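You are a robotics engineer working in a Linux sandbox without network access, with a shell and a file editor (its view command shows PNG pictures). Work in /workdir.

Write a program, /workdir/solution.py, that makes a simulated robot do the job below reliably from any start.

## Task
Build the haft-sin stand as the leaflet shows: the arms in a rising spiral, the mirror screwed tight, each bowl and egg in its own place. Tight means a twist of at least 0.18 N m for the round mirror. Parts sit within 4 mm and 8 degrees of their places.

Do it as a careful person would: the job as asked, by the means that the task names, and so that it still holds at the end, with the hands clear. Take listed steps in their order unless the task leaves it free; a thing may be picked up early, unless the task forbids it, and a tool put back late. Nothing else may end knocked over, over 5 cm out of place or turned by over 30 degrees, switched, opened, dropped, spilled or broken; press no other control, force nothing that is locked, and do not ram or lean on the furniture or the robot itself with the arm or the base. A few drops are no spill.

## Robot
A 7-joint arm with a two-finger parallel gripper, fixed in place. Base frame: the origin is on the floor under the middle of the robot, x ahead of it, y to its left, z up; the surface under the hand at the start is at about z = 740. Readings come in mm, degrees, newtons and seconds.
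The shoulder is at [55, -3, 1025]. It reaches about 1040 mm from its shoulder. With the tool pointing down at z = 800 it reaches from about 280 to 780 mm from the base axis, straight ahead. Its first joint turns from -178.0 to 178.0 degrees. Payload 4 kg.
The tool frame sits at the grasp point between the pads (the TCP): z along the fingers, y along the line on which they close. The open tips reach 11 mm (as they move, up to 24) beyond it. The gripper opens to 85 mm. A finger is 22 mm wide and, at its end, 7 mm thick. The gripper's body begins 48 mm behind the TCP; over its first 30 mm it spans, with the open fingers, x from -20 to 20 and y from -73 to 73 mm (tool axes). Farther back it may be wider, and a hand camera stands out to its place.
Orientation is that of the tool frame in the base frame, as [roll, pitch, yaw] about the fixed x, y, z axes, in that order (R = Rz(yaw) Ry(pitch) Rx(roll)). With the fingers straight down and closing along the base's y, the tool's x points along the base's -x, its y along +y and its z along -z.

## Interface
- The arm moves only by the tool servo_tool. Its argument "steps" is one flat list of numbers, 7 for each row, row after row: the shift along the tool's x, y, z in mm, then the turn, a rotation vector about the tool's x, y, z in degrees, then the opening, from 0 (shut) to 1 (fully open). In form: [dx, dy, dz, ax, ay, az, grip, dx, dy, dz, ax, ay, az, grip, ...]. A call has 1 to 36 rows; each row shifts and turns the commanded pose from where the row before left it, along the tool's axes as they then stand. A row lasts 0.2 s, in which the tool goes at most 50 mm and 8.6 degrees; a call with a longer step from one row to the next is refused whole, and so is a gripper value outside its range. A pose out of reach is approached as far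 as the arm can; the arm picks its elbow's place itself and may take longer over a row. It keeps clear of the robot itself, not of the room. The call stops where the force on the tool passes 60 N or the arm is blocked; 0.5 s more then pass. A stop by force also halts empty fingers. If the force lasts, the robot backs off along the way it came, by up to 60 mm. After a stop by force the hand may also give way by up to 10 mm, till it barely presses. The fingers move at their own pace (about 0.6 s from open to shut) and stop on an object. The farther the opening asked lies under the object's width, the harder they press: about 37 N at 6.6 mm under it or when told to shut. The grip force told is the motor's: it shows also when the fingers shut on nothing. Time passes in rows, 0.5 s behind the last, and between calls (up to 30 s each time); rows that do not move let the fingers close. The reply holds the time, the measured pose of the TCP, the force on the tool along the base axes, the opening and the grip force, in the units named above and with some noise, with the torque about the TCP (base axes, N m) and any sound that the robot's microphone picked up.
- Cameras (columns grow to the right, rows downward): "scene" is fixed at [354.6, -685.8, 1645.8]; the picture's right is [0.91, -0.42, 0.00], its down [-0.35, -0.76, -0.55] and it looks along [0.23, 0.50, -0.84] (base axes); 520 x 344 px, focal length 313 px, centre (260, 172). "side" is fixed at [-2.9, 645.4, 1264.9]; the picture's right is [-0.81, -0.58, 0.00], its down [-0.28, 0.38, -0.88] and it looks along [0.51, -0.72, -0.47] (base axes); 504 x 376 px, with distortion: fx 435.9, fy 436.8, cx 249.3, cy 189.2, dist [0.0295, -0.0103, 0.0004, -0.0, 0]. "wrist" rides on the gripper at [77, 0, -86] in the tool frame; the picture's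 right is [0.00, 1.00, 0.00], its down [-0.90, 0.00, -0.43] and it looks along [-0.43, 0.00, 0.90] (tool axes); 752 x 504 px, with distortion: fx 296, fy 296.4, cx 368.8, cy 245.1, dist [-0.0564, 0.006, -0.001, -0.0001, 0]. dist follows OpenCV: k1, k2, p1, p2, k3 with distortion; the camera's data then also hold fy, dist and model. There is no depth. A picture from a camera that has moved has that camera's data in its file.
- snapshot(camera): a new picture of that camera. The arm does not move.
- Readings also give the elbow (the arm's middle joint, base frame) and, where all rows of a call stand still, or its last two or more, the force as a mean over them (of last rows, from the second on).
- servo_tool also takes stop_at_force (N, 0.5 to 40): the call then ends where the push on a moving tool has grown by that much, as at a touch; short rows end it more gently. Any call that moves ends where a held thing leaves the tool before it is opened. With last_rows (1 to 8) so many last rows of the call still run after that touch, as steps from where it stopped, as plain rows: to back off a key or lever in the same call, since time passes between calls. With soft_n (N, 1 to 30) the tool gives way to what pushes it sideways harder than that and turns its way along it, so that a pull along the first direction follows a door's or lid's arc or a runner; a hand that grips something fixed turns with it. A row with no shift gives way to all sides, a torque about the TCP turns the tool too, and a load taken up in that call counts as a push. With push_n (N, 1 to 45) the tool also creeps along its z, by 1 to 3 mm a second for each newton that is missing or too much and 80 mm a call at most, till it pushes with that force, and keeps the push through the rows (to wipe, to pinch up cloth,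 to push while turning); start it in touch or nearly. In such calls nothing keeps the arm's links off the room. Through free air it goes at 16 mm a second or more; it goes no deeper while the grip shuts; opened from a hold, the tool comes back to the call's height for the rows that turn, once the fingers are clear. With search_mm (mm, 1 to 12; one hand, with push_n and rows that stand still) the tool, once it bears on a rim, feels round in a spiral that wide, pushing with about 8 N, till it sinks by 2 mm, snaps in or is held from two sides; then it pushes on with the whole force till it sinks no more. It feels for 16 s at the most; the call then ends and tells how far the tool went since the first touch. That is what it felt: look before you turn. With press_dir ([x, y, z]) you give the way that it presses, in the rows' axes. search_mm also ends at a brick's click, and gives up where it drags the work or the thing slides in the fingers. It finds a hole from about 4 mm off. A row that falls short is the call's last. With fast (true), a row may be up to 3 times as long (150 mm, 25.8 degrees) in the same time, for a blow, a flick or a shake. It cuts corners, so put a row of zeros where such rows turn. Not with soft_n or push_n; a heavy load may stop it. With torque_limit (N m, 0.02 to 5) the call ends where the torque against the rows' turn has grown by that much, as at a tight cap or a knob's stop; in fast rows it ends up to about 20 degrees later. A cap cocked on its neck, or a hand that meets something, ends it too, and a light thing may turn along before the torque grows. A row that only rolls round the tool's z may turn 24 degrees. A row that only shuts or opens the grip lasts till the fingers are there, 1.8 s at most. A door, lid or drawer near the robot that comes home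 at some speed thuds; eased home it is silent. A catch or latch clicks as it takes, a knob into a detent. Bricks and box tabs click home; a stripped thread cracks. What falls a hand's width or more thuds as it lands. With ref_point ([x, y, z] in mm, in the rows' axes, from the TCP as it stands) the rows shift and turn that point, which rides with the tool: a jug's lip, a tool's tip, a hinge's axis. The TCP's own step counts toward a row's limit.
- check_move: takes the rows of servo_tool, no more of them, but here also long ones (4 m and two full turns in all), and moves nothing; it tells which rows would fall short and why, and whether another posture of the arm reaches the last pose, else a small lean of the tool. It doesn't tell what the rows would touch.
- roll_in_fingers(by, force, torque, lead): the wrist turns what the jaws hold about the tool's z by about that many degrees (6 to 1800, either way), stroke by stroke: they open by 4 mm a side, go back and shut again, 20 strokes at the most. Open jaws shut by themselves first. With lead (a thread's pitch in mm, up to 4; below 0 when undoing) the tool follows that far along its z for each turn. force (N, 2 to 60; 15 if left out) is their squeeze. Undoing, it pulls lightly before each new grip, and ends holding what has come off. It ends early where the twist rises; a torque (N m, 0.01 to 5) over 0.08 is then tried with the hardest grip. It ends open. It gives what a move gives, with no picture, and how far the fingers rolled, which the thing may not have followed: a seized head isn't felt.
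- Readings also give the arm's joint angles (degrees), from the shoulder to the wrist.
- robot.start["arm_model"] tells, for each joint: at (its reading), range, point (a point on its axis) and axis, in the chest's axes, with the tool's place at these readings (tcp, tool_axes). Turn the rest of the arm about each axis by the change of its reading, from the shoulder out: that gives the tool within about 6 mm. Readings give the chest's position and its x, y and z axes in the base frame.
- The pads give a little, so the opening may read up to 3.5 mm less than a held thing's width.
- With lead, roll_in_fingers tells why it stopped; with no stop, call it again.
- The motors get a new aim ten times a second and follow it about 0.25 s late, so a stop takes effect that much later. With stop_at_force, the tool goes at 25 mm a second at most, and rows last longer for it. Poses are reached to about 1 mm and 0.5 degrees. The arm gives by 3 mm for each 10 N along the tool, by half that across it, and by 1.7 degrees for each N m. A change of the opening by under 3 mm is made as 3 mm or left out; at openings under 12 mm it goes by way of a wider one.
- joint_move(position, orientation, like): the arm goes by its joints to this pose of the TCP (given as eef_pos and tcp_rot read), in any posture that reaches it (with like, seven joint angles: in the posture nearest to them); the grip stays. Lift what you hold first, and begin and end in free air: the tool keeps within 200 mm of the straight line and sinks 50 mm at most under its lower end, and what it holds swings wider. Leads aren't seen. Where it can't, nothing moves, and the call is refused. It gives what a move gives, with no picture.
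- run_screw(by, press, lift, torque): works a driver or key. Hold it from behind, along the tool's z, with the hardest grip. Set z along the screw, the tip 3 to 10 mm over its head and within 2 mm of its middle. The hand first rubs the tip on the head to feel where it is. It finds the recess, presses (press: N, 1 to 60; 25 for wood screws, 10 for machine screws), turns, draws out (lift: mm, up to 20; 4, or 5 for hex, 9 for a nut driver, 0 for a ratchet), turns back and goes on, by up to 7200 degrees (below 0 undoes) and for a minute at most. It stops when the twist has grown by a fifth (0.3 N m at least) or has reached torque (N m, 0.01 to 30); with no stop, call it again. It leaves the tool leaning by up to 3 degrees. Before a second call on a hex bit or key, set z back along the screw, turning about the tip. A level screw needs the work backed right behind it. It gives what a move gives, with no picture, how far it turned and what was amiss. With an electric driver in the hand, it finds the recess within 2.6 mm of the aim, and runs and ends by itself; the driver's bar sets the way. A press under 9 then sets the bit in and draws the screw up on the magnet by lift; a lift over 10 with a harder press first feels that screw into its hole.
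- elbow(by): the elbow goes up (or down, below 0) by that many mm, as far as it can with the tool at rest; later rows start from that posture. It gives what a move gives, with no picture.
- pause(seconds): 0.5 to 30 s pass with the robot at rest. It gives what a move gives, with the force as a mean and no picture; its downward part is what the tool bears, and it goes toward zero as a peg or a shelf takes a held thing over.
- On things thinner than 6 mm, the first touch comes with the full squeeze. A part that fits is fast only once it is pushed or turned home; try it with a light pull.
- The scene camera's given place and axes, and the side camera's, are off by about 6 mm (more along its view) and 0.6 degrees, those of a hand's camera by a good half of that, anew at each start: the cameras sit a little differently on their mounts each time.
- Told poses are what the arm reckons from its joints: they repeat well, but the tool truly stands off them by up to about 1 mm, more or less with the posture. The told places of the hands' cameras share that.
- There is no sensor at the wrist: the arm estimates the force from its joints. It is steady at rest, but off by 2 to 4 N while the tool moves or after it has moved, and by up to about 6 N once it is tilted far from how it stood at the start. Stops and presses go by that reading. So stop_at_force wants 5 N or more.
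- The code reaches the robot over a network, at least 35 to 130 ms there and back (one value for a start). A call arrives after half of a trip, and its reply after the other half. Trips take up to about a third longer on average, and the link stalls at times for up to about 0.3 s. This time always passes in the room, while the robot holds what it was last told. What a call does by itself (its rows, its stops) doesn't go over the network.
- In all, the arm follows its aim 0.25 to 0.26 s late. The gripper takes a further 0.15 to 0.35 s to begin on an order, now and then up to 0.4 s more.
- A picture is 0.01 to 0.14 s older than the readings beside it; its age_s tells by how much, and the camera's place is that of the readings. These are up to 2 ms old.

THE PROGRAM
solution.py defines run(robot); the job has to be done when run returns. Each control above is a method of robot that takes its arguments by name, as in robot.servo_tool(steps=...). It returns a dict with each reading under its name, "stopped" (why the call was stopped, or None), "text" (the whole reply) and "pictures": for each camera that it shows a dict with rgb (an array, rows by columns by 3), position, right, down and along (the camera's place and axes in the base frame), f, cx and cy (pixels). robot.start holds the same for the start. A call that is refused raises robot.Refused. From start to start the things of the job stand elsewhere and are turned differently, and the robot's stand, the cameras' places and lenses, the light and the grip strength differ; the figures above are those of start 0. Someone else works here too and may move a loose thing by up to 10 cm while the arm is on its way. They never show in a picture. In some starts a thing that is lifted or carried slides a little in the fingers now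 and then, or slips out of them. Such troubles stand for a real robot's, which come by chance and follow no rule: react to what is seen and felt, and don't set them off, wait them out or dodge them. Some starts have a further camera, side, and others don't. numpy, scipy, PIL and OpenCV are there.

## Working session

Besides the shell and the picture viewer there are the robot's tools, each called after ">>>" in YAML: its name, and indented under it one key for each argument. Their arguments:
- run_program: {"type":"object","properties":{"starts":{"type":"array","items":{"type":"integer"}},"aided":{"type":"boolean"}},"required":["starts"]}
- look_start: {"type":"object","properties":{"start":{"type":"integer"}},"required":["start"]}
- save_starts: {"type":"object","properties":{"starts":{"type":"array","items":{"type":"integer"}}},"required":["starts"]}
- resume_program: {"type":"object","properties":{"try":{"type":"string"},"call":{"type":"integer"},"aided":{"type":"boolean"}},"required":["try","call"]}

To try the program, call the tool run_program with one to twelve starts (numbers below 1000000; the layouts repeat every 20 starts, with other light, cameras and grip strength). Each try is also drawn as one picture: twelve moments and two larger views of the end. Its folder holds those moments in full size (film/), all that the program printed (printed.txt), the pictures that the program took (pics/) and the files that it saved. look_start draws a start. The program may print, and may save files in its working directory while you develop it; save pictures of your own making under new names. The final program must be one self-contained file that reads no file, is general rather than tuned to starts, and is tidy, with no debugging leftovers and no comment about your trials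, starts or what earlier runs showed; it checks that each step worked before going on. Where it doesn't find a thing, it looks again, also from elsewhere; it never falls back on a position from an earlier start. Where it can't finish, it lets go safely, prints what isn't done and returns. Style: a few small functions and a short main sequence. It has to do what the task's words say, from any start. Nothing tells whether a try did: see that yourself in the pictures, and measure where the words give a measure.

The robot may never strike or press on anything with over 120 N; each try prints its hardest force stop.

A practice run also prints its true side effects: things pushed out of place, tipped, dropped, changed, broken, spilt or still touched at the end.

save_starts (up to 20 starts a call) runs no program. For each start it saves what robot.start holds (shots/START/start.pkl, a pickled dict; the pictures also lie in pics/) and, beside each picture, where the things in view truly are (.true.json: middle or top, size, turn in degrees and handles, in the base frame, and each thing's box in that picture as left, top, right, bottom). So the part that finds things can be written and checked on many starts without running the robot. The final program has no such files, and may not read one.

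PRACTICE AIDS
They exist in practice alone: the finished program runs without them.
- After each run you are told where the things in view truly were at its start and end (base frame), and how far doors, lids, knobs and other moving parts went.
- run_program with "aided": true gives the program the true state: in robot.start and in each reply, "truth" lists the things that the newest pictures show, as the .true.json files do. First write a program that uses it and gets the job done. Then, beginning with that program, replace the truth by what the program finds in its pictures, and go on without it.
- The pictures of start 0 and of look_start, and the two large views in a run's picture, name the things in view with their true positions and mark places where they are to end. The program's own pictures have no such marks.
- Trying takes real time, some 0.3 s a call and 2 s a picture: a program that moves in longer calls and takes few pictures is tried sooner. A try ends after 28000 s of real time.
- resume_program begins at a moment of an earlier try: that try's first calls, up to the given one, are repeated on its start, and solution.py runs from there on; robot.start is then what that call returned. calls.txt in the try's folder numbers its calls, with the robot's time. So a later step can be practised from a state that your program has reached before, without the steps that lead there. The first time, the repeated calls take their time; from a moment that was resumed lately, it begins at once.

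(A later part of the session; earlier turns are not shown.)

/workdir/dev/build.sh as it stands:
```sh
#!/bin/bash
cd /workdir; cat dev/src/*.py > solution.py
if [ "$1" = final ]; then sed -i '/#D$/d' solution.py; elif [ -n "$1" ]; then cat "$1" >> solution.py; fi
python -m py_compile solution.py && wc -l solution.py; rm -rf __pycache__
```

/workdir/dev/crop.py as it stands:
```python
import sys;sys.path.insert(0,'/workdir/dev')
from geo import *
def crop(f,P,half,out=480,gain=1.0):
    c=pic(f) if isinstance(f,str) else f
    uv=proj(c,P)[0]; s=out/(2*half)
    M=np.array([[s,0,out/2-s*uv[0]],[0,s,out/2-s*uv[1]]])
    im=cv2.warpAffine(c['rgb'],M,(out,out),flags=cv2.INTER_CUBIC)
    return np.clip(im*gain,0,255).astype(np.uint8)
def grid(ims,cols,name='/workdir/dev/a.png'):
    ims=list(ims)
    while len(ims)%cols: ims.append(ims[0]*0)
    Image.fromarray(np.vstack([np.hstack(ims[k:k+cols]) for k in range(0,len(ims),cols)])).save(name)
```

```bash
cd /workdir; cat dev/src/f_job.py
```

```text
# ---------------------------------------------------------------- planning a grasp

def grasp(shape, side=0, lean=0, depth=None):
    """The tool's pose in the frame of a part that it holds."""
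    x, z, depth = *shape.pinch[:2], depth or shape.pinch[2]
    rotation = pointing(side, lean)
    z = max(z, 1.5 - depth * rotation[2, 2] + 11 * abs(rotation[2, 0]))
    return frame([x, 0, z] + (depth - tip_reach(shape.width)) * rotation[:, 2], rotation)


def grasps(shape):
    leans = [0] if shape is MIRROR else range(-40, 41, 5) if shape is ARM else range(-24, 25, 6)
    return [grasp(shape, side, lean) for side in ((0, 180) if shape is ARM else (0,)) for lean in leans]


def slanting_grasps(shape):
    """Further grasps, for a part that has fallen over."""
    leans = [] if shape is ARM else range(50 if shape is MIRROR else 0, 180, 10)
    return [grasp(shape, 90, sign * lean, 5) for lean in leans for sign in (-1, 1)]


def run_in(part, pose):
    """From how high above this pose the part has to come straight down; it may have to clear the post."""
    return max(22, 895 - pose[2, 3]) if part.shape in (ARM, MIRROR) and pose[2, 3] > 774 else 22


def awkwardness(scene, part, pose, hold):
    """The cost of holding the part at this pose and of going straight up from there; inf if it can't be done."""
    hand, tool = scene.hand, pose @ hold
    if tool[2, 2] > -0.45 or not (hand.posture(tool) and hand.posture(lifted(tool, run_in(part, pose)), 3)):
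        return np.inf
    points, solids = hand_points(part.shape.gap), scene.solids(part, tool)
    shut = apply(tool, hand_points(part.shape.width))
    if shut[:, 2].min() < part.shape.lowest(pose) + 1 or scene.off_slab(np.vstack([shut, apply(tool, points)])) < 2:
        return np.inf
    way = [hand.eased(lifted(tool, height)) for height in (0, 30, 70, 120)]
    room = min(apply(tool, points[points[:, 2] < -45])[:, 2].min() - SLAB,
               *(clearance(apply(p, points), solids) for p in way))
    overhang = (points @ tool[:3, :3].T @ (-scene.base.pose[:3, 0] - 0.36 * UP)).max()  # toward the leaflet
    leaning = 180 - tilt(tool) + norm(change_between(tool, way[-1])[3:])
    return np.inf if room < 1.5 else max(0, 9 - room) ** 2 + 0.3 * (max(0, overhang - 35) + leaning)


def cheapest(options):
    return min(options, key=lambda option: option[0], default=(np.inf, None))


def easiest(scene, part, pose, hold, yaw=0):
    """The cost and the pose of the easiest among the turns of the part that come to the same.

    Other things being equal, it is the one that has the hand nearest to this yaw.
    """
    poses = [pose @ upright(0, 0, 0, spin) for spin in range(0, 360, max(10, part.shape.turns.stop))]
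    return cheapest((awkwardness(scene, part, p, hold) + 0.005 * abs(scene.hand.polar(p @ hold)[5] - yaw), p)
                    for p in poses)


def costs(scene, parts, goals):
    """For each part, goal and grasp the cost of the move."""
    holds = grasps(parts[0].shape)
    picks = [[easiest(scene, part, part.pose, hold)[0] for hold in holds] for part in parts]
    puts = [[easiest(scene, parts[0], goal, hold)[0] for hold in holds] for goal in goals]
    return np.array(picks)[:, None] + np.array(puts)


def parking(scene, part, hold, spots):
    """The cost and the pose of the best way to set a part down at one of the spots.

    If it can't be turned upright at once, it is laid with its top toward the robot, for the next grasp.
    """
    shape, options = part.shape, []
    turns = product((0, 180), [0]) if shape is ARM else product(range(0, 360, 30), (0, 75))
    for angles, spot in product(turns, spots):
        pose = spot @ frame([0, 0, 0], turn("ZX", angles)) @ frame([-shape.pinch[0], 0, 0])
        pose = lifted(pose, TRAY - shape.lowest(pose))
        radius, azimuth = scene.hand.polar(spot)[:2]
        if scene.room(part, pose) > 6:
            extra = 0.1 * abs(radius - 520) + 3 * angles[1] + 50 * pose[:3, 2] @ unit(azimuth)
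            options.append((awkwardness(scene, part, pose, hold) + extra, pose))
    return cheapest(options)


# ---------------------------------------------------------------- handling the parts

class Handler:
    """Picks parts up, carries them and sets them down."""

    def __init__(self, robot):
        self.hand = Hand(robot)
        self.scene = Scene(self.hand)
        self.look = self.scene.eye.look
        self.holding, self.held = None, None  # the part in the fingers, and its pose in the tool frame
        self.spots = []                       # where arms lay; parts can be set down there

    def locate(self, part, views):
        score, pose = best_fit(views, part.shape, [part.pose], lattice(6 / len(views)))
        print("D   locate", round(score, 2), round(support(views[-1:], part.shape, pose), 2), change_between(part.pose, pose)[[0, 1, 5]])  #D
        part.pose = pose if support(views[-1:], part.shape, pose) > 0.33 else None
        if part.pose is None:
            raise Trouble(f"{part.name} is not where it was")

    def pick(self, part, hold, yaw=0):
        """Comes down on the part in stages, with a look at each, and grips it."""
        hand, shape = self.hand, part.shape
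        cost, part.pose = easiest(self.scene, part, part.pose, hold, yaw)
        print("D pick", part.name, round(cost, 1), hand.polar(part.pose @ hold).round(), hand.reply["time_s"])  #D
        hand.jaws(85)
        hand.travel(lifted(part.pose @ hold, 85))
        views = [self.look()]
        self.locate(part, views)
        hand.jaws(shape.gap)
        for height in 48, 0:
            hand.slide(lifted(part.pose @ hold, height), 4, stop_at_force=10)
            views.append(self.look())
            self.locate(part, views)
        if apart(hand.pose, part.pose @ hold) > 9:
            raise Trouble(f"the fingers do not get down to {part.name}")
        hand.expect(hand.slide(lifted(part.pose @ hold, max(0, (hand.pose - part.pose @ hold)[2, 3] - 1.5)), 1))
        hand.jaws(0)
        print("D   grip", hand.width, hand.reply["grasp_force"], change_between(part.pose @ hold, hand.pose))  #D
        if abs(hand.width - shape.width) > 3.5:
            raise Trouble(f"the fingers did not get {part.name}")
        self.holding, self.held = part, inv(hold)
        if shape is ARM and part.on_tray():
            self.spots.append(part.pose @ frame([shape.pinch[0], 0, 0]))

    def check_hold(self):
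        """Measures how the upright part lies in the fingers, and gives the picture."""
        part, view = self.holding, self.look()
        pose, pivot = view.tool @ self.held, frame([part.shape.pinch[0], 0, part.shape.pinch[1]])
        swing = 5 * (part.shape is ARM)
        slips = [pose @ pivot @ nudge([0, 0, z, 0, 5 * k, 0]) @ inv(pivot)
                 for z in np.arange(-14, 3, 1.5) for k in range(-swing, swing + 1)]
        score, part.pose = best_fit([view], part.shape, slips, lattice(3), (1.5, 0.5, 1.5, 0, swing, 0), starts=4)
        print("D   hold", round(score, 2), change_between(pose, part.pose)[[0, 1, 2, 4]], self.hand.width)  #D
        if score < 0.28 or abs(self.hand.width - part.shape.width) > 5:
            raise Trouble(f"{part.name} is not held well")
        self.held = inv(view.tool) @ part.pose
        return view

    def carry(self, goal):
        """Takes the held part to this pose, over the table and as low as the things on the way allow."""
        hand, part, tool = self.hand, self.holding, goal @ inv(self.held)
        body = np.vstack([hand_points(part.shape.width), apply(self.held, part.shape.edges[0, ::10])])
        solids, margin = self.scene.solids(part, tool, np.inf), 30 if self.scene.arms[0].placed else 110
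        first, last = hand.polar(hand.pose), hand.polar(tool)
        bend = first + (last - first) * (0.3 if first[0] < last[0] else 0.7)
        bend = [min(bend[0], 660), bend[1], min(first[2], last[2])]
        way = hand.route([first, np.r_[bend, first[3:]], np.r_[bend, last[3:]], last], [50, 5, np.inf, 20, 25, 40])
        for _ in range(2):
            way = [lifted(pose, headroom(apply(hand.eased(pose), body), solids, margin)) for pose in way]
        heights = [max(pose[2, 3] for pose in way[max(0, k - 1):k + 2]) for k in range(len(way))]
        print("D   carry", np.round(heights).astype(int).tolist())  #D
        hand.rise(heights[0])
        for pose, height in zip(way[1:], heights[1:]):
            hand.fly(lifted(pose, height - pose[2, 3]))
            drop_test(self, part, [p is pose for p in way].index(True) / (len(way) - 1))  #D
        hand.expect(hand.slide(tool, stop_at_force=14))

    def lower(self, goal):
        """Lowers the held part slowly till it bears on something; gives how far that is above the goal."""
        hand, tool = self.hand, goal @ inv(self.held)
        while (above := hand.pose[2, 3] - tool[2, 3]) > -6:
            stage = above - 34 if above > 46 else 12 if above > 23 else -12
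            if not hand.slide(lifted(tool, stage), 1, stop_at_force=9):
                break
        print("D   lower", round(hand.pose[2, 3] - tool[2, 3], 1), change_between(tool, hand.pose), hand.reply["ft_force"], bool(hand.reply["stopped"]))  #D
        if hand.width < self.holding.shape.width / 2:
            raise Trouble(f"{self.holding.name} has slipped out")
        return hand.pose[2, 3] - tool[2, 3]

    def let_go(self, part, rise=60):
        self.holding = None
        self.hand.jaws(part.shape.gap)
        self.hand.expect(self.hand.slide(lifted(self.hand.pose, rise), 10))

    def set_down(self):
        """Puts the held part on a free spot of the tray."""
        part = self.holding
        cost, pose = parking(self.scene, part, inv(self.held), self.spots)
        if np.isinf(cost):
            raise Trouble(f"there is no spot to set {part.name} down")
        print("D   park", round(cost), round(tilt(pose)), self.hand.polar(pose @ inv(self.held)).round())  #D
        self.carry(lifted(pose, 25))
        self.lower(pose)
        part.pose = pose
        self.let_go(part)

    def move_to_tray(self, part):
        """Takes a part that has fallen, or lies too far off, to a handier spot."""
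        picks = [(easiest(self.scene, part, part.pose, hold)[0], hold)
                 for hold in grasps(part.shape) + slanting_grasps(part.shape)]
        cost, hold = cheapest((cost + parking(self.scene, part, hold, self.spots)[0], hold)
                              for cost, hold in picks if np.isfinite(cost))
        if np.isinf(cost):
            raise Trouble(f"there is no way to grasp {part.name}")
        self.pick(part, hold)
        self.set_down()

    def fetch(self, part, goal):
        """Picks the part up in a grasp that suits the goal; if there is none, it is first set down nearer."""
        if part.pose is None:
            raise Trouble(f"{part.name} is not to be seen")
        options = costs(self.scene, [part], [goal])[0, 0]
        if np.isinf(options.min()):
            self.move_to_tray(part)
            options = costs(self.scene, [part], [goal])[0, 0]
        if np.isinf(options.min()):
            raise Trouble(f"there is no way to put {part.name} in its place")
        hold = grasps(part.shape)[options.argmin()]
        self.pick(part, hold, self.hand.polar(easiest(self.scene, part, goal, hold)[1] @ hold)[5])

    def clear_hand(self):
        """Sets down what is still held, and raises the open hand."""
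        hand = self.hand
        hand.rest()
        if self.holding and hand.width > self.holding.shape.width / 2:
            self.set_down()
        self.holding = None
        if not hand.opening:
            hand.jaws(min(85, hand.width + 20))
        hand.rise(TRANSIT)
        hand.jaws(85)


# ---------------------------------------------------------------- building the stand

class Builder(Handler):
    tight = False

    def insert(self, place):
        """Brings the held part to a place, given in the frame of the base, and seats it."""
        hand, part, base = self.hand, self.holding, self.scene.base
        rise = run_in(part, base.pose @ place)
        print("D insert", hand.polar(base.pose @ place @ inv(self.held)).round(), round(awkwardness(self.scene, part, base.pose @ place, inv(self.held)), 1))  #D
        self.carry(lifted(base.pose @ place, rise))
        self.scene.check_base(self.check_hold())
        goal = base.pose @ place
        for _ in range(2):
            hand.expect(hand.slide(lifted(goal @ inv(self.held), rise), 2))
        print("D   hover", change_between(lifted(base.pose @ place @ inv(self.held), rise), hand.pose))  #D
        drop_test(self, part, 2)  #D
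        if part.shape is ARM:
            hand.slide(lifted(goal @ inv(self.held), rise - 30), 1, stop_at_force=9)
            drop_test(self, part, 3)  #D
            self.check_hold()
            if tilt(part.pose) > 5:
                raise Trouble("an arm catches on the post")
        for _ in range(3):
            if self.lower(goal) < 4.5:
                self.holding, part.pose = None, base.pose @ place
                return
            hand.servo([[0] * 6] * 3, push_n=8, search_mm=4, press_dir=(-hand.pose[2, :3]).tolist())
            print("D   search", str(hand.reply["stopped"])[:150])  #D
            goal[:2, 3] = (hand.pose @ self.held)[:2, 3]
        raise Trouble(f"{part.name} does not go home")

    def add(self, part, place):
        """Takes a part to its place on the stand, and looks whether it sits there."""
        base = self.scene.base
        self.fetch(part, base.pose @ place)
        self.insert(inv(base.pose) @ easiest(self.scene, part, base.pose @ place, inv(self.held))[1])
        self.let_go(part)
        score, pose = best_fit([self.look()], part.shape, [part.pose], play=(2, 2, 0, 0, 0, 3))
        print("D   placed", round(score, 2), change_between(part.pose, pose))  #D
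        part.placed = score > 0.3 and apart(pose, part.pose) < 3.5
        if not part.placed:
            raise Trouble(f"{part.name} does not sit in its place")

    def add_arm(self, level):
        """The arm for this level is chosen so that the remaining ones are within reach, too."""
        scene, places = self.scene, [upright(0, 0, 36 + 14 * k, k * 360 / 7) for k in range(level, 7)]
        arms = scene.arms[level:]
        if any(arm.pose is None for arm in arms):
            raise Trouble("an arm is not to be seen")
        table = costs(scene, arms, [scene.base.pose @ place for place in places]).min(2)
        arm = arms[linear_sum_assignment(np.minimum(table, 1000 - np.arange(len(arms))).T)[1][0]]
        scene.arms.remove(arm)
        scene.arms.insert(level, arm)
        self.add(arm, places[0])

    def wound_back(self, pose):
        """Of the mirror's two alike poses, the one from which the wrist can turn it clockwise the farther."""
        yaw = self.hand.polar(pose @ grasp(MIRROR))[5]
        return pose if -15 < yaw <= 165 else pose @ upright(0, 0, 0, 180)

    def stroke(self, free):
        """Turns the mirror clockwise by up to half a turn; True if the twist rises by 0.4 N m.

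        free collects the twist that is read while it still turns freely.
        """
        hand, left, step = self.hand, min(180, self.hand.polar(self.hand.pose)[5] + 165), 30
        while left > 1:
            step = min(step, left)
            hand.expect(hand.servo([[0, 0, 0, 0, 0, step / 4]] * 4, push_n=4))
            left -= step
            twist = hand.twist(3)
            if len(free) > 8 and twist > np.median(free) + 0.15:
                twist = hand.twist(10)
            rise = twist - np.median(free) if len(free) > 8 else 0
            print("D %.2f" % twist, end=" ")  #D
            if rise > 0.4:
                return True
            step = 8 if rise > 0.15 else 30
            free.append(twist)
        return False

    def leave_mirror(self):
        """Lets go, rises clear of the disc, and looks by how much the mirror has lagged behind the fingers."""
        mirror, gripped = self.scene.mirror, self.hand.pose @ self.held
        foot = upright(*self.scene.base.pose[:2, 3], gripped[2, 3], heading(gripped[:, 0]))
        self.let_go(mirror, 82)
        poses = [foot @ upright(0, 0, 0, lag) for lag in range(-10, 51, 5)]
        score, pose = best_fit([self.look()], MIRROR, poses, play=(1, 1, 1, 0, 0, 10))
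        lag = change_between(foot, pose)[5]
        mirror.pose, mirror.placed = foot @ upright(0, 0, 0, lag), score > 0.3
        print("D   mirror", round(score, 2), pose[:3, 3] - foot[:3, 3], "z, lag, facing", np.array([foot[2, 3], lag, (heading(pose[:, 0]) - heading(self.scene.base.pose[:, 0])) % 180 - 90]))  #D
        if not mirror.placed:
            raise Trouble("the mirror is not on the post")
        return lag

    def regrip_mirror(self):
        hand, tool = self.hand, self.wound_back(self.scene.mirror.pose) @ grasp(MIRROR)
        hand.travel(lifted(tool, 82), tool[2, 3] + 82)
        hand.jaws(MIRROR.gap)
        hand.expect(hand.slide(tool, 4, stop_at_force=10))
        hand.jaws(0)
        if abs(hand.width - MIRROR.width) > 3.5:
            raise Trouble("the fingers did not get the mirror")
        self.held = inv(grasp(MIRROR))

    def add_mirror(self):
        """Sets the mirror on the stud and screws it down.

        It counts as tight on two signs in a row: the twist has risen, or the fingers have slipped round it.
        """
        mirror, base, free, signs = self.scene.mirror, self.scene.base, [], 0
        for _ in range(16):
            if mirror.placed:
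                self.regrip_mirror()
            else:
                goal = self.wound_back(base.pose @ upright(0, 0, 138, 168))  # so that it ends facing the front
                self.fetch(mirror, goal)
                self.insert(inv(base.pose) @ goal)
            new = self.stroke(free) + int(self.leave_mirror() > 15)
            signs = signs + new if new else 0
            if signs > 1:
                self.tight = True
                return
        raise Trouble("the mirror does not get tight")

    def check_stand(self):
        if not self.scene.inspect():
            raise Trouble("the base is not where it was")

    def build(self):
        """Does what is still to do, in the leaflet's order."""
        scene = self.scene
        for level in range(7):
            if not scene.arms[level].placed:
                self.add_arm(level)
        if not self.tight:
            self.add_mirror()
            self.check_stand()
        for part in scene.bowls + scene.eggs:
            if not part.placed and part.pose is not None:
                self.add(part, scene.place_of(part))
        self.check_stand()

    def undone(self):
        missing = [f"{part.name} is not in place" for part in self.scene.parts if not part.placed]
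        return missing + ["the mirror is not tight"] * (not self.tight)


def run(robot):
    builder = Builder(robot)
    scene = builder.scene
    for _ in range(14):
        try:
            builder.clear_hand()
            scene.find_all()
            strays = [p for p in scene.parts if not p.placed and p.pose is not None and not p.on_tray()]
            if strays:
                builder.move_to_tray(strays[0])
                continue
            builder.build()
            if not builder.undone():
                print("The stand is built.")
                return
        except Trouble as trouble:
            print("Trouble:", trouble)
            print("D time", builder.hand.reply["time_s"], builder.hand.pose[:3, 3], builder.hand.width)  #D
    builder.clear_hand()
    print("Not done:", "; ".join(builder.undone()))
DROPS = {}  #D
def drop_test(self, part, share):  #D
    todo = DROPS.get(part.name)  #D
    if todo and (todo[0] is None or share >= todo[0]):  #D
        if todo[0] is None:  #D
            if share == 2: todo.pop(0)  #D
            return  #D
        todo.pop(0); print("DROP", part.name, round(share, 2), (self.hand.pose @ self.held)[:3, 3])  #D
        self.hand.jaws(min(85, self.hand.width + 8)); self.hand.rest(); self.hand.slide(lifted(self.hand.pose, 40)); self.hand.jaws(0); raise Trouble("test drop")  #D
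np.set_printoptions(precision=1, suppress=True, linewidth=200)  #D
def xy(p): return np.array([*p[:2, 3], heading(p[:, 0])])  #D
_log = open("log.txt", "w")  #D
_print = print  #D
def print(*a, **k):  #D
    _print(*a, **k, file=_log, flush=True)  #D
    if a and not str(a[0]).startswith("D"): _print(*a, **k)  #D
```

```bash
cd /workdir; cat dev/lib.py; echo ------; cat dev/w7.py; echo ------; cat dev/exp1.py; ls runs | tail -20; nproc
```

```text
import sys,glob,json,time; sys.path.insert(0,'/workdir/dev')
exec(compile("".join(l for f in sorted(glob.glob("/workdir/dev/src/*.py")) for l in open(f) if not (l.startswith(("_log","_print","def print","    _print","    if a and not")))),"solution.py","exec"))
from geo import pic
from crop import grid
from truth import truth
np.set_printoptions(precision=2,suppress=True,linewidth=160)
class Eye0: 
    def __init__(s,e=None): s.mount=np.eye(4) if e is None else nudge(np.array(e))
CAM=frame([77,0,-86],Rotation.from_matrix(np.array([[0,1,0],[-.9026,0,-.4305],[-.4305,0,.9026]]).T).as_matrix())
def view(eye,f,width=85):
    c=pic(f); told=frame(c['position'],Rotation.from_matrix(np.array([c['right'],c['down'],c['along']]).T).as_matrix())
    return View(eye,c,told@inv(CAM),width)
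def files(run): return sorted(glob.glob(f'/workdir/runs/{run}/pics/*wrist.png'),key=lambda f:int(f.split('/')[-1].split('_')[0]))
def draw(v,shape,pose,out=380,half=None):
    _,px,_=v.outline(shape,pose); 
    if not len(px): return np.zeros((out,out,3),np.uint8)
    uv=np.c_[px.real,px.imag]; c=(uv.min(0)+uv.max(0))/2; half=half or (uv.max(0)-uv.min(0)).max()*.65; s=out/(2*half)
    im=cv2.warpAffine(v.lens['rgb'],np.array([[s,0,out/2-s*c[0]],[0,s,out/2-s*c[1]]]),(out,out),flags=cv2.INTER_CUBIC)
    for q in (uv-c)*s+out/2: cv2.circle(im,(int(q[0]*16),int(q[1]*16)),16,(255,0,255),-1,cv2.LINE_AA,4)
    return im
def xyyaw(p): return np.array([*p[:3,3],heading(p[:3,0])])
def six(p): return np.r_[p[:3,3],Rotation.from_matrix(p[:3,:3]).as_rotvec(degrees=True)]
def snaps(run,t0,t1):
    T=[float(l.split()[1]) for l in open(f'/workdir/runs/{run}/calls.txt') if 'snapshot' in l]
    return [f for f,t in zip(files(run)[1:],T) if t0<=t<=t1]
def logged(run):
    import re
    l=[l for l in open(f'/workdir/runs/{run}/log.txt') if 'calibrated' in l][0]
    a=[float(v) for v in re.findall(r'-?\d+\.\d*',l)]
    return upright(a[0],a[1],740,a[2]),Eye0(a[3:9])
------
from lib import *
import pickle
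run='034_start10'; B,e=logged(run); F=snaps(run,865,9999); V=[view(e,f) for f in F]
print(len(V))
T=[('garlic',FILLED['garlic'],[576.9,128.5,768.2]),('apple',FILLED['apple'],[653.5,138.7,766]),('sprouts',FILLED['sprouts'],[493,-155,768]),('red',EGG,[347.7,-154.9,755.7]),('yellow',EGG,[488.4,-275.3,763.2])]
ims=[];out={}
for n,S,c in T:
    c=np.array(c); near=showing(V[9:],c,4)
    t=time.time(); s,p=free_fit(near,S,c,2,5); print(n,round(s,2),S.spot(p),tilt(p),S.lowest(p),time.time()-t); out[n]=p
    ims+=[draw(v,S,p,330,half=48*296/norm(v.pose[:3,3]-c)) for v in near[:3]]
grid([ims[i*3+j] for j in range(3) for i in range(5)],5); pickle.dump(out,open('lying.pkl','wb'))
------
def run(robot):
    b = Builder(robot); sc, hand = b.scene, b.hand
    b.clear_hand(); sc.find_all()
    B = sc.base.pose
    todo = [(sc.bowls[0], (20, 135), 110, 35), (sc.bowls[4], (-30, -130), 110, -35), (sc.bowls[6], (95, 30), 130, 0), (sc.bowls[3], (120, -140), 100, 40),
            (sc.bowls[1], (30, -55), 120, 30), (sc.eggs[2], (110, 135), 80, 0), (sc.eggs[0], (60, 230), 70, 0), (sc.eggs[1], (-30, 60), 80, 0),
            (sc.mirror, (60, 310), 100, 10), (sc.arms[0], (-80, -210), 100, 0), (sc.arms[1], (170, -20), 120, 0)]
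    for part, (x, y), h, lean in todo:
        try:
            hold = grasp(part.shape, 0, 0)
            options = [(easiest(sc, part, part.pose, g)[0], g) for g in grasps(part.shape)]
            b.pick(part, cheapest(options)[1])
            p = apply(B, np.array([x, y, h + 30.]))
            hand.travel(frame(p, pointing(heading(p - hand.shoulder) + (0 if part.shape is ARM else 70), lean)))
            hand.jaws(85); b.holding = None; part.pose = None
            b.clear_hand()
        except Trouble as t:
            print("Trouble", t); b.holding = None; b.clear_hand()
    print("D SURVEY", hand.reply["time_s"])
    sc.find_all()
    for p in sc.parts: print("D", p.name, None if p.pose is None else (p.pose[:3, 3], round(tilt(p.pose))))
025_start5
025_start6
026_start3
027_start2
028_start2
029_start2
030_start2
031_start10
031_start11
031_start12
031_start13
031_start14
031_start15
031_start16
031_start7
031_start8
031_start9
032_start10
033_start16
034_start10
2
```

```bash
cd /workdir; dev/build.sh; ls runs/034_start10 | head; tail -60 runs/034_start10/log.txt | cut -c1-260
```

```text
1238 solution.py
calls.txt
film
film.png
log.txt
pics
printed.txt
solution.py
D pick the mirror 4.6 [546. -50. 778. 180.   0. -39.] 695.2
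D   locate 0.59 0.59 [0.2 0.2 0.1]
D   locate 0.61 0.61 [ 0.2 -0.   0. ]
D   locate 0.62 0.63 [ 0.2 -0.1 -0.1]
D   grip 28.0 21.3 [ 0.4  0.3  0.3  0.2 -0.3  0.3]
D pick an arm 0.7 [420.  39. 772. 180.   0. 143.] 751.1
D   locate 0.69 0.69 [-0.   0.  -0.1]
D   locate 0.68 0.65 [ 0.   0.2 -0.1]
D   locate 0.65 0.58 [-0.1  0.  -0.1]
D   grip 10.0 22.1 [-0.5 -0.4 -0.6 -0.  -0.   0.4]
D pick an arm 0.7 [463.  45. 772. 180.   0. 137.] 809.0
D   locate 0.71 0.71 [ 0.3 -0.1 -0. ]
D   locate 0.69 0.68 [-0.1 -0.1 -0. ]
D   locate 0.65 0.58 [-0.2 -0.1  0.1]
D   grip 10.0 22.2 [-0.  -0.3  1.   0.1 -0.1 -0.1]
D SURVEY 865.5
D inspect 0.75 [-0.1  0.3  0. ]
D arm 0.75 [753.4 236.3 169.7]; D arm 0.73 [ 597.1  272.7 -177.7]; D arm 0.71 [338.3 389.3   2.2]; D arm 0.7 [ 592.2  399.  -177.9]; D arm 0.69 [504.7 332.4   2.3]; D arm 0.69 [ 435.5  203.4 -178. ]; D arm 0.41 [666.4 250.5  -9.1]; 
D   stray 0.8 [674.7 249.8 754. ] [(np.float64(0.8), 'an arm', [674.7, 249.9, 753.5], np.float64(740.1), 0), (np.float64(0.8), 'an arm', [674.7, 249.9, 753.5], np.float64(740.1), 0)]
D   stray 0.55 [444.5  37.7 780.6] [(np.float64(0.73), 'an arm', [446.7, 36.7, 783.9], np.float64(745.4), 18)]
D egg 0.77 [ 335.6 -334.     0. ]; D egg 0.42 [ 494.8 -278.8    0. ]; 
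D   stray 0.81 [592.9 -84.1 791.4] [(np.float64(0.87), 'blue egg', [592.9, -83.4, 790.8], np.float64(760.9), 2), (np.float64(0.87), 'red egg', [592.9, -83.4, 790.8], np.float64(760.9), 2), (np.float64(0.87), 'pink egg', [592.9, -83.4, 790.8], np.float64(760.9)
D   stray 0.8 [506.8 -48.4 850.1] [(np.float64(0.15), 'red egg', [512.7, -42.1, 856.2], np.float64(828.9), 24), (np.float64(0.15), 'pink egg', [512.7, -42.1, 856.2], np.float64(828.9), 24)]
D   stray 0.75 [ 347.5 -154.7  756.2] [(np.float64(0.82), 'red egg', [347.7, -154.9, 755.7], np.float64(752.0), 83), (np.float64(0.82), 'pink egg', [347.7, -154.9, 755.7], np.float64(752.0), 83)]
D   stray 0.73 [523.8 -55.7 884.1] [(np.float64(0.21), 'pink egg', [519.9, -48.8, 884.0], np.float64(897.6), 117)]
D   stray 0.7 [ 488.3 -275.2  763.8] [(np.float64(0.76), 'pink egg', [488.4, -275.3, 763.2], np.float64(757.4), 79)]
D yellow egg 11; D blue egg 14; D red egg 15; D pink egg 8; 
D uts 0.84 [ 582.9 -364.     0. ]; D anu 0.7 [ 405.1 -278.6    0. ]; D jed 0.5 [574.9 136.2   0. ]; D jed 0.47 [651.7 130.5   0. ]; 
D   stray 0.72 [462.7 -22.3 760.5] [(np.float64(0.5), 'senjed', [470.9, -27.4, 766.8], np.float64(795.9), 152), (np.float64(0.5), 'garlic', [470.9, -27.4, 766.8], np.float64(795.9), 152), (np.float64(0.47), 'apple', [475.2, -28.7, 764.7], np.float64(796.9), 16
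D   stray 0.7 [475.  -31.3 791.2] [(np.float64(0.71), 'garlic', [476.3, -31.1, 795.2], np.float64(762.2), 0), (np.float64(0.64), 'apple', [476.5, -31.4, 794.4], np.float64(761.5), 5), (np.float64(0.76), 'sumac', [476.3, -31.2, 795.5], np.float64(762.5), 1), (n
D   stray 0.69 [653.5 138.6 765. ] [(np.float64(0.57), 'garlic', [653.7, 138.7, 765.1], np.float64(779.2), 115), (np.float64(0.64), 'apple', [653.5, 138.7, 766.0], np.float64(779.8), 115), (np.float64(0.59), 'coins', [653.7, 138.7, 765.5], np.float64(779.4), 1
D   stray 0.67 [576.2 129.8 766.2] [(np.float64(0.59), 'garlic', [576.9, 128.5, 768.2], np.float64(769.1), 92), (np.float64(0.61), 'coins', [576.8, 128.7, 768.4], np.float64(769.7), 92)]
D   stray 0.67 [502.3 -52.7 860.8] [(np.float64(0.19), 'garlic', [497.9, -54.2, 865.3], np.float64(891.1), 141)]
D   stray 0.63 [506.6 -55.9 884.8] [(np.float64(0.21), 'garlic', [505.5, -53.8, 881.7], np.float64(888.2), 101)]
D   stray 0.6 [563.9  57.5 773.9] [(np.float64(0.65), 'garlic', [566.4, 60.3, 772.5], np.float64(799.6), 145)]
D sprouts 0; D samanu 0; D senjed 5; D garlic 0; D apple 0; D sumac 6; D coins 13; 

D   stray 0.55 [ 348.4 -369.5  854.1] [(np.float64(0.28), 'the mirror', [337.2, -356.1, 836.8], np.float64(851.6), 145)]
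D   stray 0.51 [-22.9 741.5 929.3] [(np.float64(0.14), 'the mirror', [-30.5, 747.1, 933.1], np.float64(949.9), 159)]
D   stray 0.5 [ 577.  -599.8  836.4] [(np.float64(0.16), 'the mirror', [574.4, -596.2, 838.6], np.float64(853.4), 146)]
D   stray 0.49 [428.3 -69.8 745.3] [(np.float64(0.4), 'the mirror', [430.1, -62.1, 747.1], np.float64(765.1), 177)]
D an arm (array([597.1, 272.7, 746. ]), 0)
D an arm (array([338.3, 389.3, 746. ]), 0)
D an arm (array([592.2, 399. , 746. ]), 0)
D an arm (array([504.7, 332.4, 746. ]), 0)
D an arm (array([435.5, 203.4, 746. ]), 0)
D an arm (array([755.6, 235.8, 740.1]), 0)
D an arm (array([373.3,  29. , 745.4]), 18)
D the mirror None
D sprouts (array([484.5, -35. , 795.9]), 152)
D samanu (array([549.7,  51.6, 799.6]), 145)
D senjed (array([ 405.1, -278.6,  746. ]), 0)
D garlic (array([566. , 159.8, 769.7]), 92)
D apple (array([645.9, 109.7, 779.8]), 115)
D sumac (array([ 582.9, -364. ,  746. ]), 0)
D coins (array([475.8, -31.5, 762.5]), 1)
D yellow egg (array([ 468.6, -253.5,  757.4]), 79)
D blue egg (array([593.5, -82.5, 760.9]), 2)
D red egg (array([ 345.2, -184.6,  752. ]), 83)
D pink egg (array([ 335.6, -334. ,  746. ]), 0)
```

>>> run_program:
  starts: [16,9,5]

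```text
start 16: the program crashed; ended at 316 s after 144 calls; force stops 0; side effects: haftsin arm4 is still touched; picture: runs/035_start16/film.png
truly, at the start (base frame, mm): marble base middle [442.0, 496.0, 814.0], turned -35.0 degrees; ring arm middle [92.0, 596.0, 753.0], turned -123.0 degrees; ring arm middle [144.0, 559.0, 753.0], turned 57.0 degrees; ring arm middle [198.0, 527.0, 753.0], turned -123.0 degrees; ring arm middle [37.0, 628.0, 753.0], turned 57.0 degrees; ring arm middle [127.0, 768.0, 753.0], turned -123.0 degrees; ring arm middle [179.0, 732.0, 753.0], turned 57.0 degrees; ring arm middle [234.0, 700.0, 753.0], turned -123.0 degrees; small bowl of garlic middle [748.0, 190.0, 776.0], turned -45.0 degrees; small bowl of wheat sprouts middle [624.0, 189.0, 774.0], turned -45.0 degrees; small bowl of samanu pudding middle [626.0, 312.0, 762.0], turned -45.0 degrees; small bowl of senjed berries middle [501.0, 188.0, 766.0], turned -45.0 degrees; small bowl of apple middle [685.0, 128.0, 776.0], turned -45.0 degrees; small bowl of sumac middle [687.0, 251.0, 766.0], turned -45.0 degrees; small bowl of coins middle [563.0, 250.0, 764.0], turned -45.0 degrees; red painted egg middle [533.0, 54.0, 773.0], turned -45.0 degrees
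truly, at the end (base frame, mm): marble base middle [442.0, 496.0, 814.0], turned -35.0 degrees; ring arm middle [92.0, 596.0, 753.0], turned -123.0 degrees; ring arm middle [144.0, 559.0, 753.0], turned 57.0 degrees; ring arm middle [198.0, 527.0, 753.0], turned -123.0 degrees; ring arm middle [37.0, 628.0, 753.0], turned 57.0 degrees; ring arm middle [446.0, 501.0, 859.0], turned -125.0 degrees; ring arm middle [179.0, 732.0, 753.0], turned 57.0 degrees; ring arm middle [234.0, 700.0, 753.0], turned -123.0 degrees; small bowl of garlic middle [748.0, 190.0, 776.0], turned -45.0 degrees; small bowl of wheat sprouts middle [624.0, 189.0, 774.0], turned -45.0 degrees; small bowl of samanu pudding middle [626.0, 312.0, 762.0], turned -45.0 degrees; small bowl of senjed berries middle [501.0, 188.0, 766.0], turned -45.0 degrees; small bowl of apple middle [685.0, 128.0, 776.0], turned -45.0 degrees; small bowl of sumac middle [687.0, 251.0, 766.0], turned -45.0 degrees; small bowl of coins middle [563.0, 250.0, 764.0], turned -45.0 degrees; red painted egg middle [533.0, 54.0, 773.0], turned -45.0 degrees
Trouble: an arm does not go home
Trouble: there is no spot to set an arm down
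Trouble: there is no spot to set an arm down
Trouble: there is no spot to set an arm down
Trouble: there is no spot to set an arm down
Trouble: there is no spot to set an arm down
Trouble: there is no spot to set an arm down
Trouble: there is no spot to set an arm down
Trouble: there is no spot to set an arm down
Trouble: there is no spot to set an arm down
Trouble: there is no spot to set an arm down
Trouble: there is no spot to set an arm down
Trouble: there is no spot to set an arm down
Trouble: there is no spot to set an arm down
Traceback (most recent call last):
  File "solution.py", line 1221, in run
    builder.clear_hand()
    ~~~~~~~~~~~~~~~~~~^^
  File "solution.py", line 1046, in clear_hand
    self.set_down()
    ~~~~~~~~~~~~~^^
  File "solution.py", line 1010, in set_down
    raise Trouble(f"there is no spot to set {part.name} down")
<run_path>.Trouble: there is no spot to set an arm down

start 9: the program ran to its end; ended at 3034 s after 1429 calls; force stops 0; side effects: none; picture: runs/035_start9/film.png
truly, at the start (base frame, mm): marble base middle [540.0, 21.0, 814.0], turned -101.0 degrees; ring arm middle [397.0, 333.0, 753.0], turned 180.0 degrees; ring arm middle [395.0, 270.0, 753.0], turned 0.0 degrees; ring arm middle [397.0, 207.0, 753.0], turned 180.0 degrees; ring arm middle [395.0, 397.0, 753.0], turned 0.0 degrees; ring arm middle [561.0, 396.0, 753.0], turned 180.0 degrees; ring arm middle [559.0, 333.0, 753.0], turned 0.0 degrees; ring arm middle [561.0, 270.0, 753.0], turned 180.0 degrees; small bowl of garlic middle [585.0, -395.0, 776.0], turned -90.0 degrees; small bowl of wheat sprouts middle [497.0, -308.0, 774.0], turned -90.0 degrees; small bowl of samanu pudding middle [585.0, -222.0, 762.0], turned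 -90.0 degrees; small bowl of senjed berries middle [409.0, -222.0, 766.0], turned -90.0 degrees; small bowl of apple middle [497.0, -395.0, 776.0], turned -90.0 degrees; small bowl of sumac middle [585.0, -308.0, 766.0], turned -90.0 degrees; small bowl of coins middle [497.0, -222.0, 764.0], turned -90.0 degrees; red painted egg middle [337.0, -340.0, 773.0], turned -90.0 degrees
truly, at the end (base frame, mm): marble base middle [540.0, 21.0, 814.0], turned -101.0 degrees; ring arm middle [547.0, 20.0, 782.0], turned 169.0 degrees; ring arm middle [395.0, 270.0, 753.0], turned 0.0 degrees; ring arm middle [556.0, -16.0, 796.0], turned -140.0 degrees; ring arm middle [574.0, 42.0, 802.0], turned -66.0 degrees; ring arm middle [561.0, 396.0, 753.0], turned 180.0 degrees; ring arm middle [559.0, 333.0, 753.0], turned 0.0 degrees; ring arm middle [561.0, 270.0, 753.0], turned 180.0 degrees; small bowl of garlic middle [585.0, -395.0, 776.0], turned -90.0 degrees; small bowl of wheat sprouts middle [497.0, -308.0, 774.0], turned -90.0 degrees; small bowl of samanu pudding middle [585.0, -222.0, 762.0], turned -90.0 degrees; small bowl of senjed berries middle [409.0, -222.0, 766.0], turned -90.0 degrees; small bowl of apple middle [497.0, -395.0, 776.0], turned -90.0 degrees; small bowl of sumac middle [585.0, -308.0, 766.0], turned -90.0 degrees; small bowl of coins middle [497.0, -222.0, 764.0], turned -90.0 degrees; red painted egg middle [337.0, -340.0, 773.0], turned -90.0 degrees
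Trouble: a move was stopped (the held thing left the tool; the commanded pose is now the measured one)
Trouble: an arm is not to be seen
Trouble: an arm is not to be seen
Trouble: an arm is not to be seen
Trouble: an arm is not to be seen
Trouble: an arm is not to be seen
Trouble: an arm is not to be seen
Trouble: an arm is not to be seen
Trouble: an arm is not to be seen
Trouble: an arm is not to be seen
Trouble: an arm is not to be seen
Trouble: an arm is not to be seen
Trouble: an arm is not to be seen
Trouble: an arm is not to be seen
Not done: an arm is not in place; an arm is not in place; an arm is not in place; an arm is not in place; an arm is not in place; the mirror is not in place; sprouts is not in place; samanu is not in place; senjed is not in place; garlic is not in place; apple is not in place; sumac is not in place; coins is not in place; yellow egg is not in place; blue egg is not in place; red egg is not in place; pink egg is not in place; the mirror is not tight

start 5: the program ran to its end; ended at 3488 s after 1739 calls; force stops 0; side effects: none; picture: runs/035_start5/film.png
truly, at the start (base frame, mm): marble base middle [435.0, 533.0, 814.0], turned -51.0 degrees; ring arm middle [53.0, 645.0, 753.0], turned -139.0 degrees; ring arm middle [93.0, 596.0, 753.0], turned 41.0 degrees; ring arm middle [136.0, 549.0, 753.0], turned -139.0 degrees; ring arm middle [10.0, 692.0, 753.0], turned 41.0 degrees; ring arm middle [137.0, 800.0, 753.0], turned -139.0 degrees; ring arm middle [176.0, 751.0, 753.0], turned 41.0 degrees; ring arm middle [219.0, 704.0, 753.0], turned -139.0 degrees; small bowl of garlic middle [712.0, 247.0, 776.0], turned -49.0 degrees; small bowl of wheat sprouts middle [588.0, 254.0, 774.0], turned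 -49.0 degrees; small bowl of samanu pudding middle [598.0, 377.0, 762.0], turned -49.0 degrees; small bowl of senjed berries middle [465.0, 262.0, 766.0], turned -49.0 degrees; small bowl of apple middle [645.0, 189.0, 776.0], turned -49.0 degrees; small bowl of sumac middle [655.0, 312.0, 766.0], turned -49.0 degrees; small bowl of coins middle [532.0, 320.0, 764.0], turned -49.0 degrees; red painted egg middle [488.0, 126.0, 773.0], turned -49.0 degrees
truly, at the end (base frame, mm): marble base middle [435.0, 533.0, 814.0], turned -51.0 degrees; ring arm middle [431.0, 574.0, 863.0], turned 168.0 degrees; ring arm middle [455.0, 604.0, 851.0], turned 116.0 degrees; ring arm middle [509.0, 538.0, 811.0], turned -38.0 degrees; ring arm middle [517.0, 575.0, 824.0], turned 14.0 degrees; ring arm middle [440.0, 537.0, 783.0], turned -141.0 degrees; ring arm middle [493.0, 604.0, 838.0], turned 65.0 degrees; ring arm middle [474.0, 521.0, 797.0], turned -89.0 degrees; small bowl of garlic middle [712.0, 247.0, 776.0], turned -49.0 degrees; small bowl of wheat sprouts middle [588.0, 254.0, 774.0], turned -49.0 degrees; small bowl of samanu pudding middle [598.0, 377.0, 762.0], turned -49.0 degrees; small bowl of senjed berries middle [465.0, 262.0, 766.0], turned -49.0 degrees; small bowl of apple middle [55.0, 649.0, 776.0], turned -74.0 degrees; small bowl of sumac middle [655.0, 312.0, 766.0], turned -49.0 degrees; small bowl of coins middle [532.0, 320.0, 764.0], turned -49.0 degrees; red painted egg middle [488.0, 126.0, 773.0], turned -49.0 degrees
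solution.py:873: UserWarning: Gimbal lock detected. Setting third angle to zero since it is not possible to uniquely determine all angles.
  return min(options, key=lambda option: option[0], default=(np.inf, None))
Trouble: there is no way to put the mirror in its place
Trouble: there is no way to put the mirror in its place
Trouble: there is no way to put the mirror in its place
Trouble: there is no way to put the mirror in its place
Trouble: there is no way to put the mirror in its place
Trouble: there is no way to put the mirror in its place
Trouble: there is no way to put the mirror in its place
Trouble: there is no way to put the mirror in its place
Trouble: there is no way to put the mirror in its place
Trouble: there is no way to put the mirror in its place
Trouble: there is no way to put the mirror in its place
Trouble: there is no way to put the mirror in its place
Trouble: there is no way to put the mirror in its place
Not done: the mirror is not in place; sprouts is not in place; samanu is not in place; senjed is not in place; garlic is not in place; apple is not in place; sumac is not in place; coins is not in place; yellow egg is not in place; blue egg is not in place; red egg is not in place; pink egg is not in place; the mirror is not tight
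```

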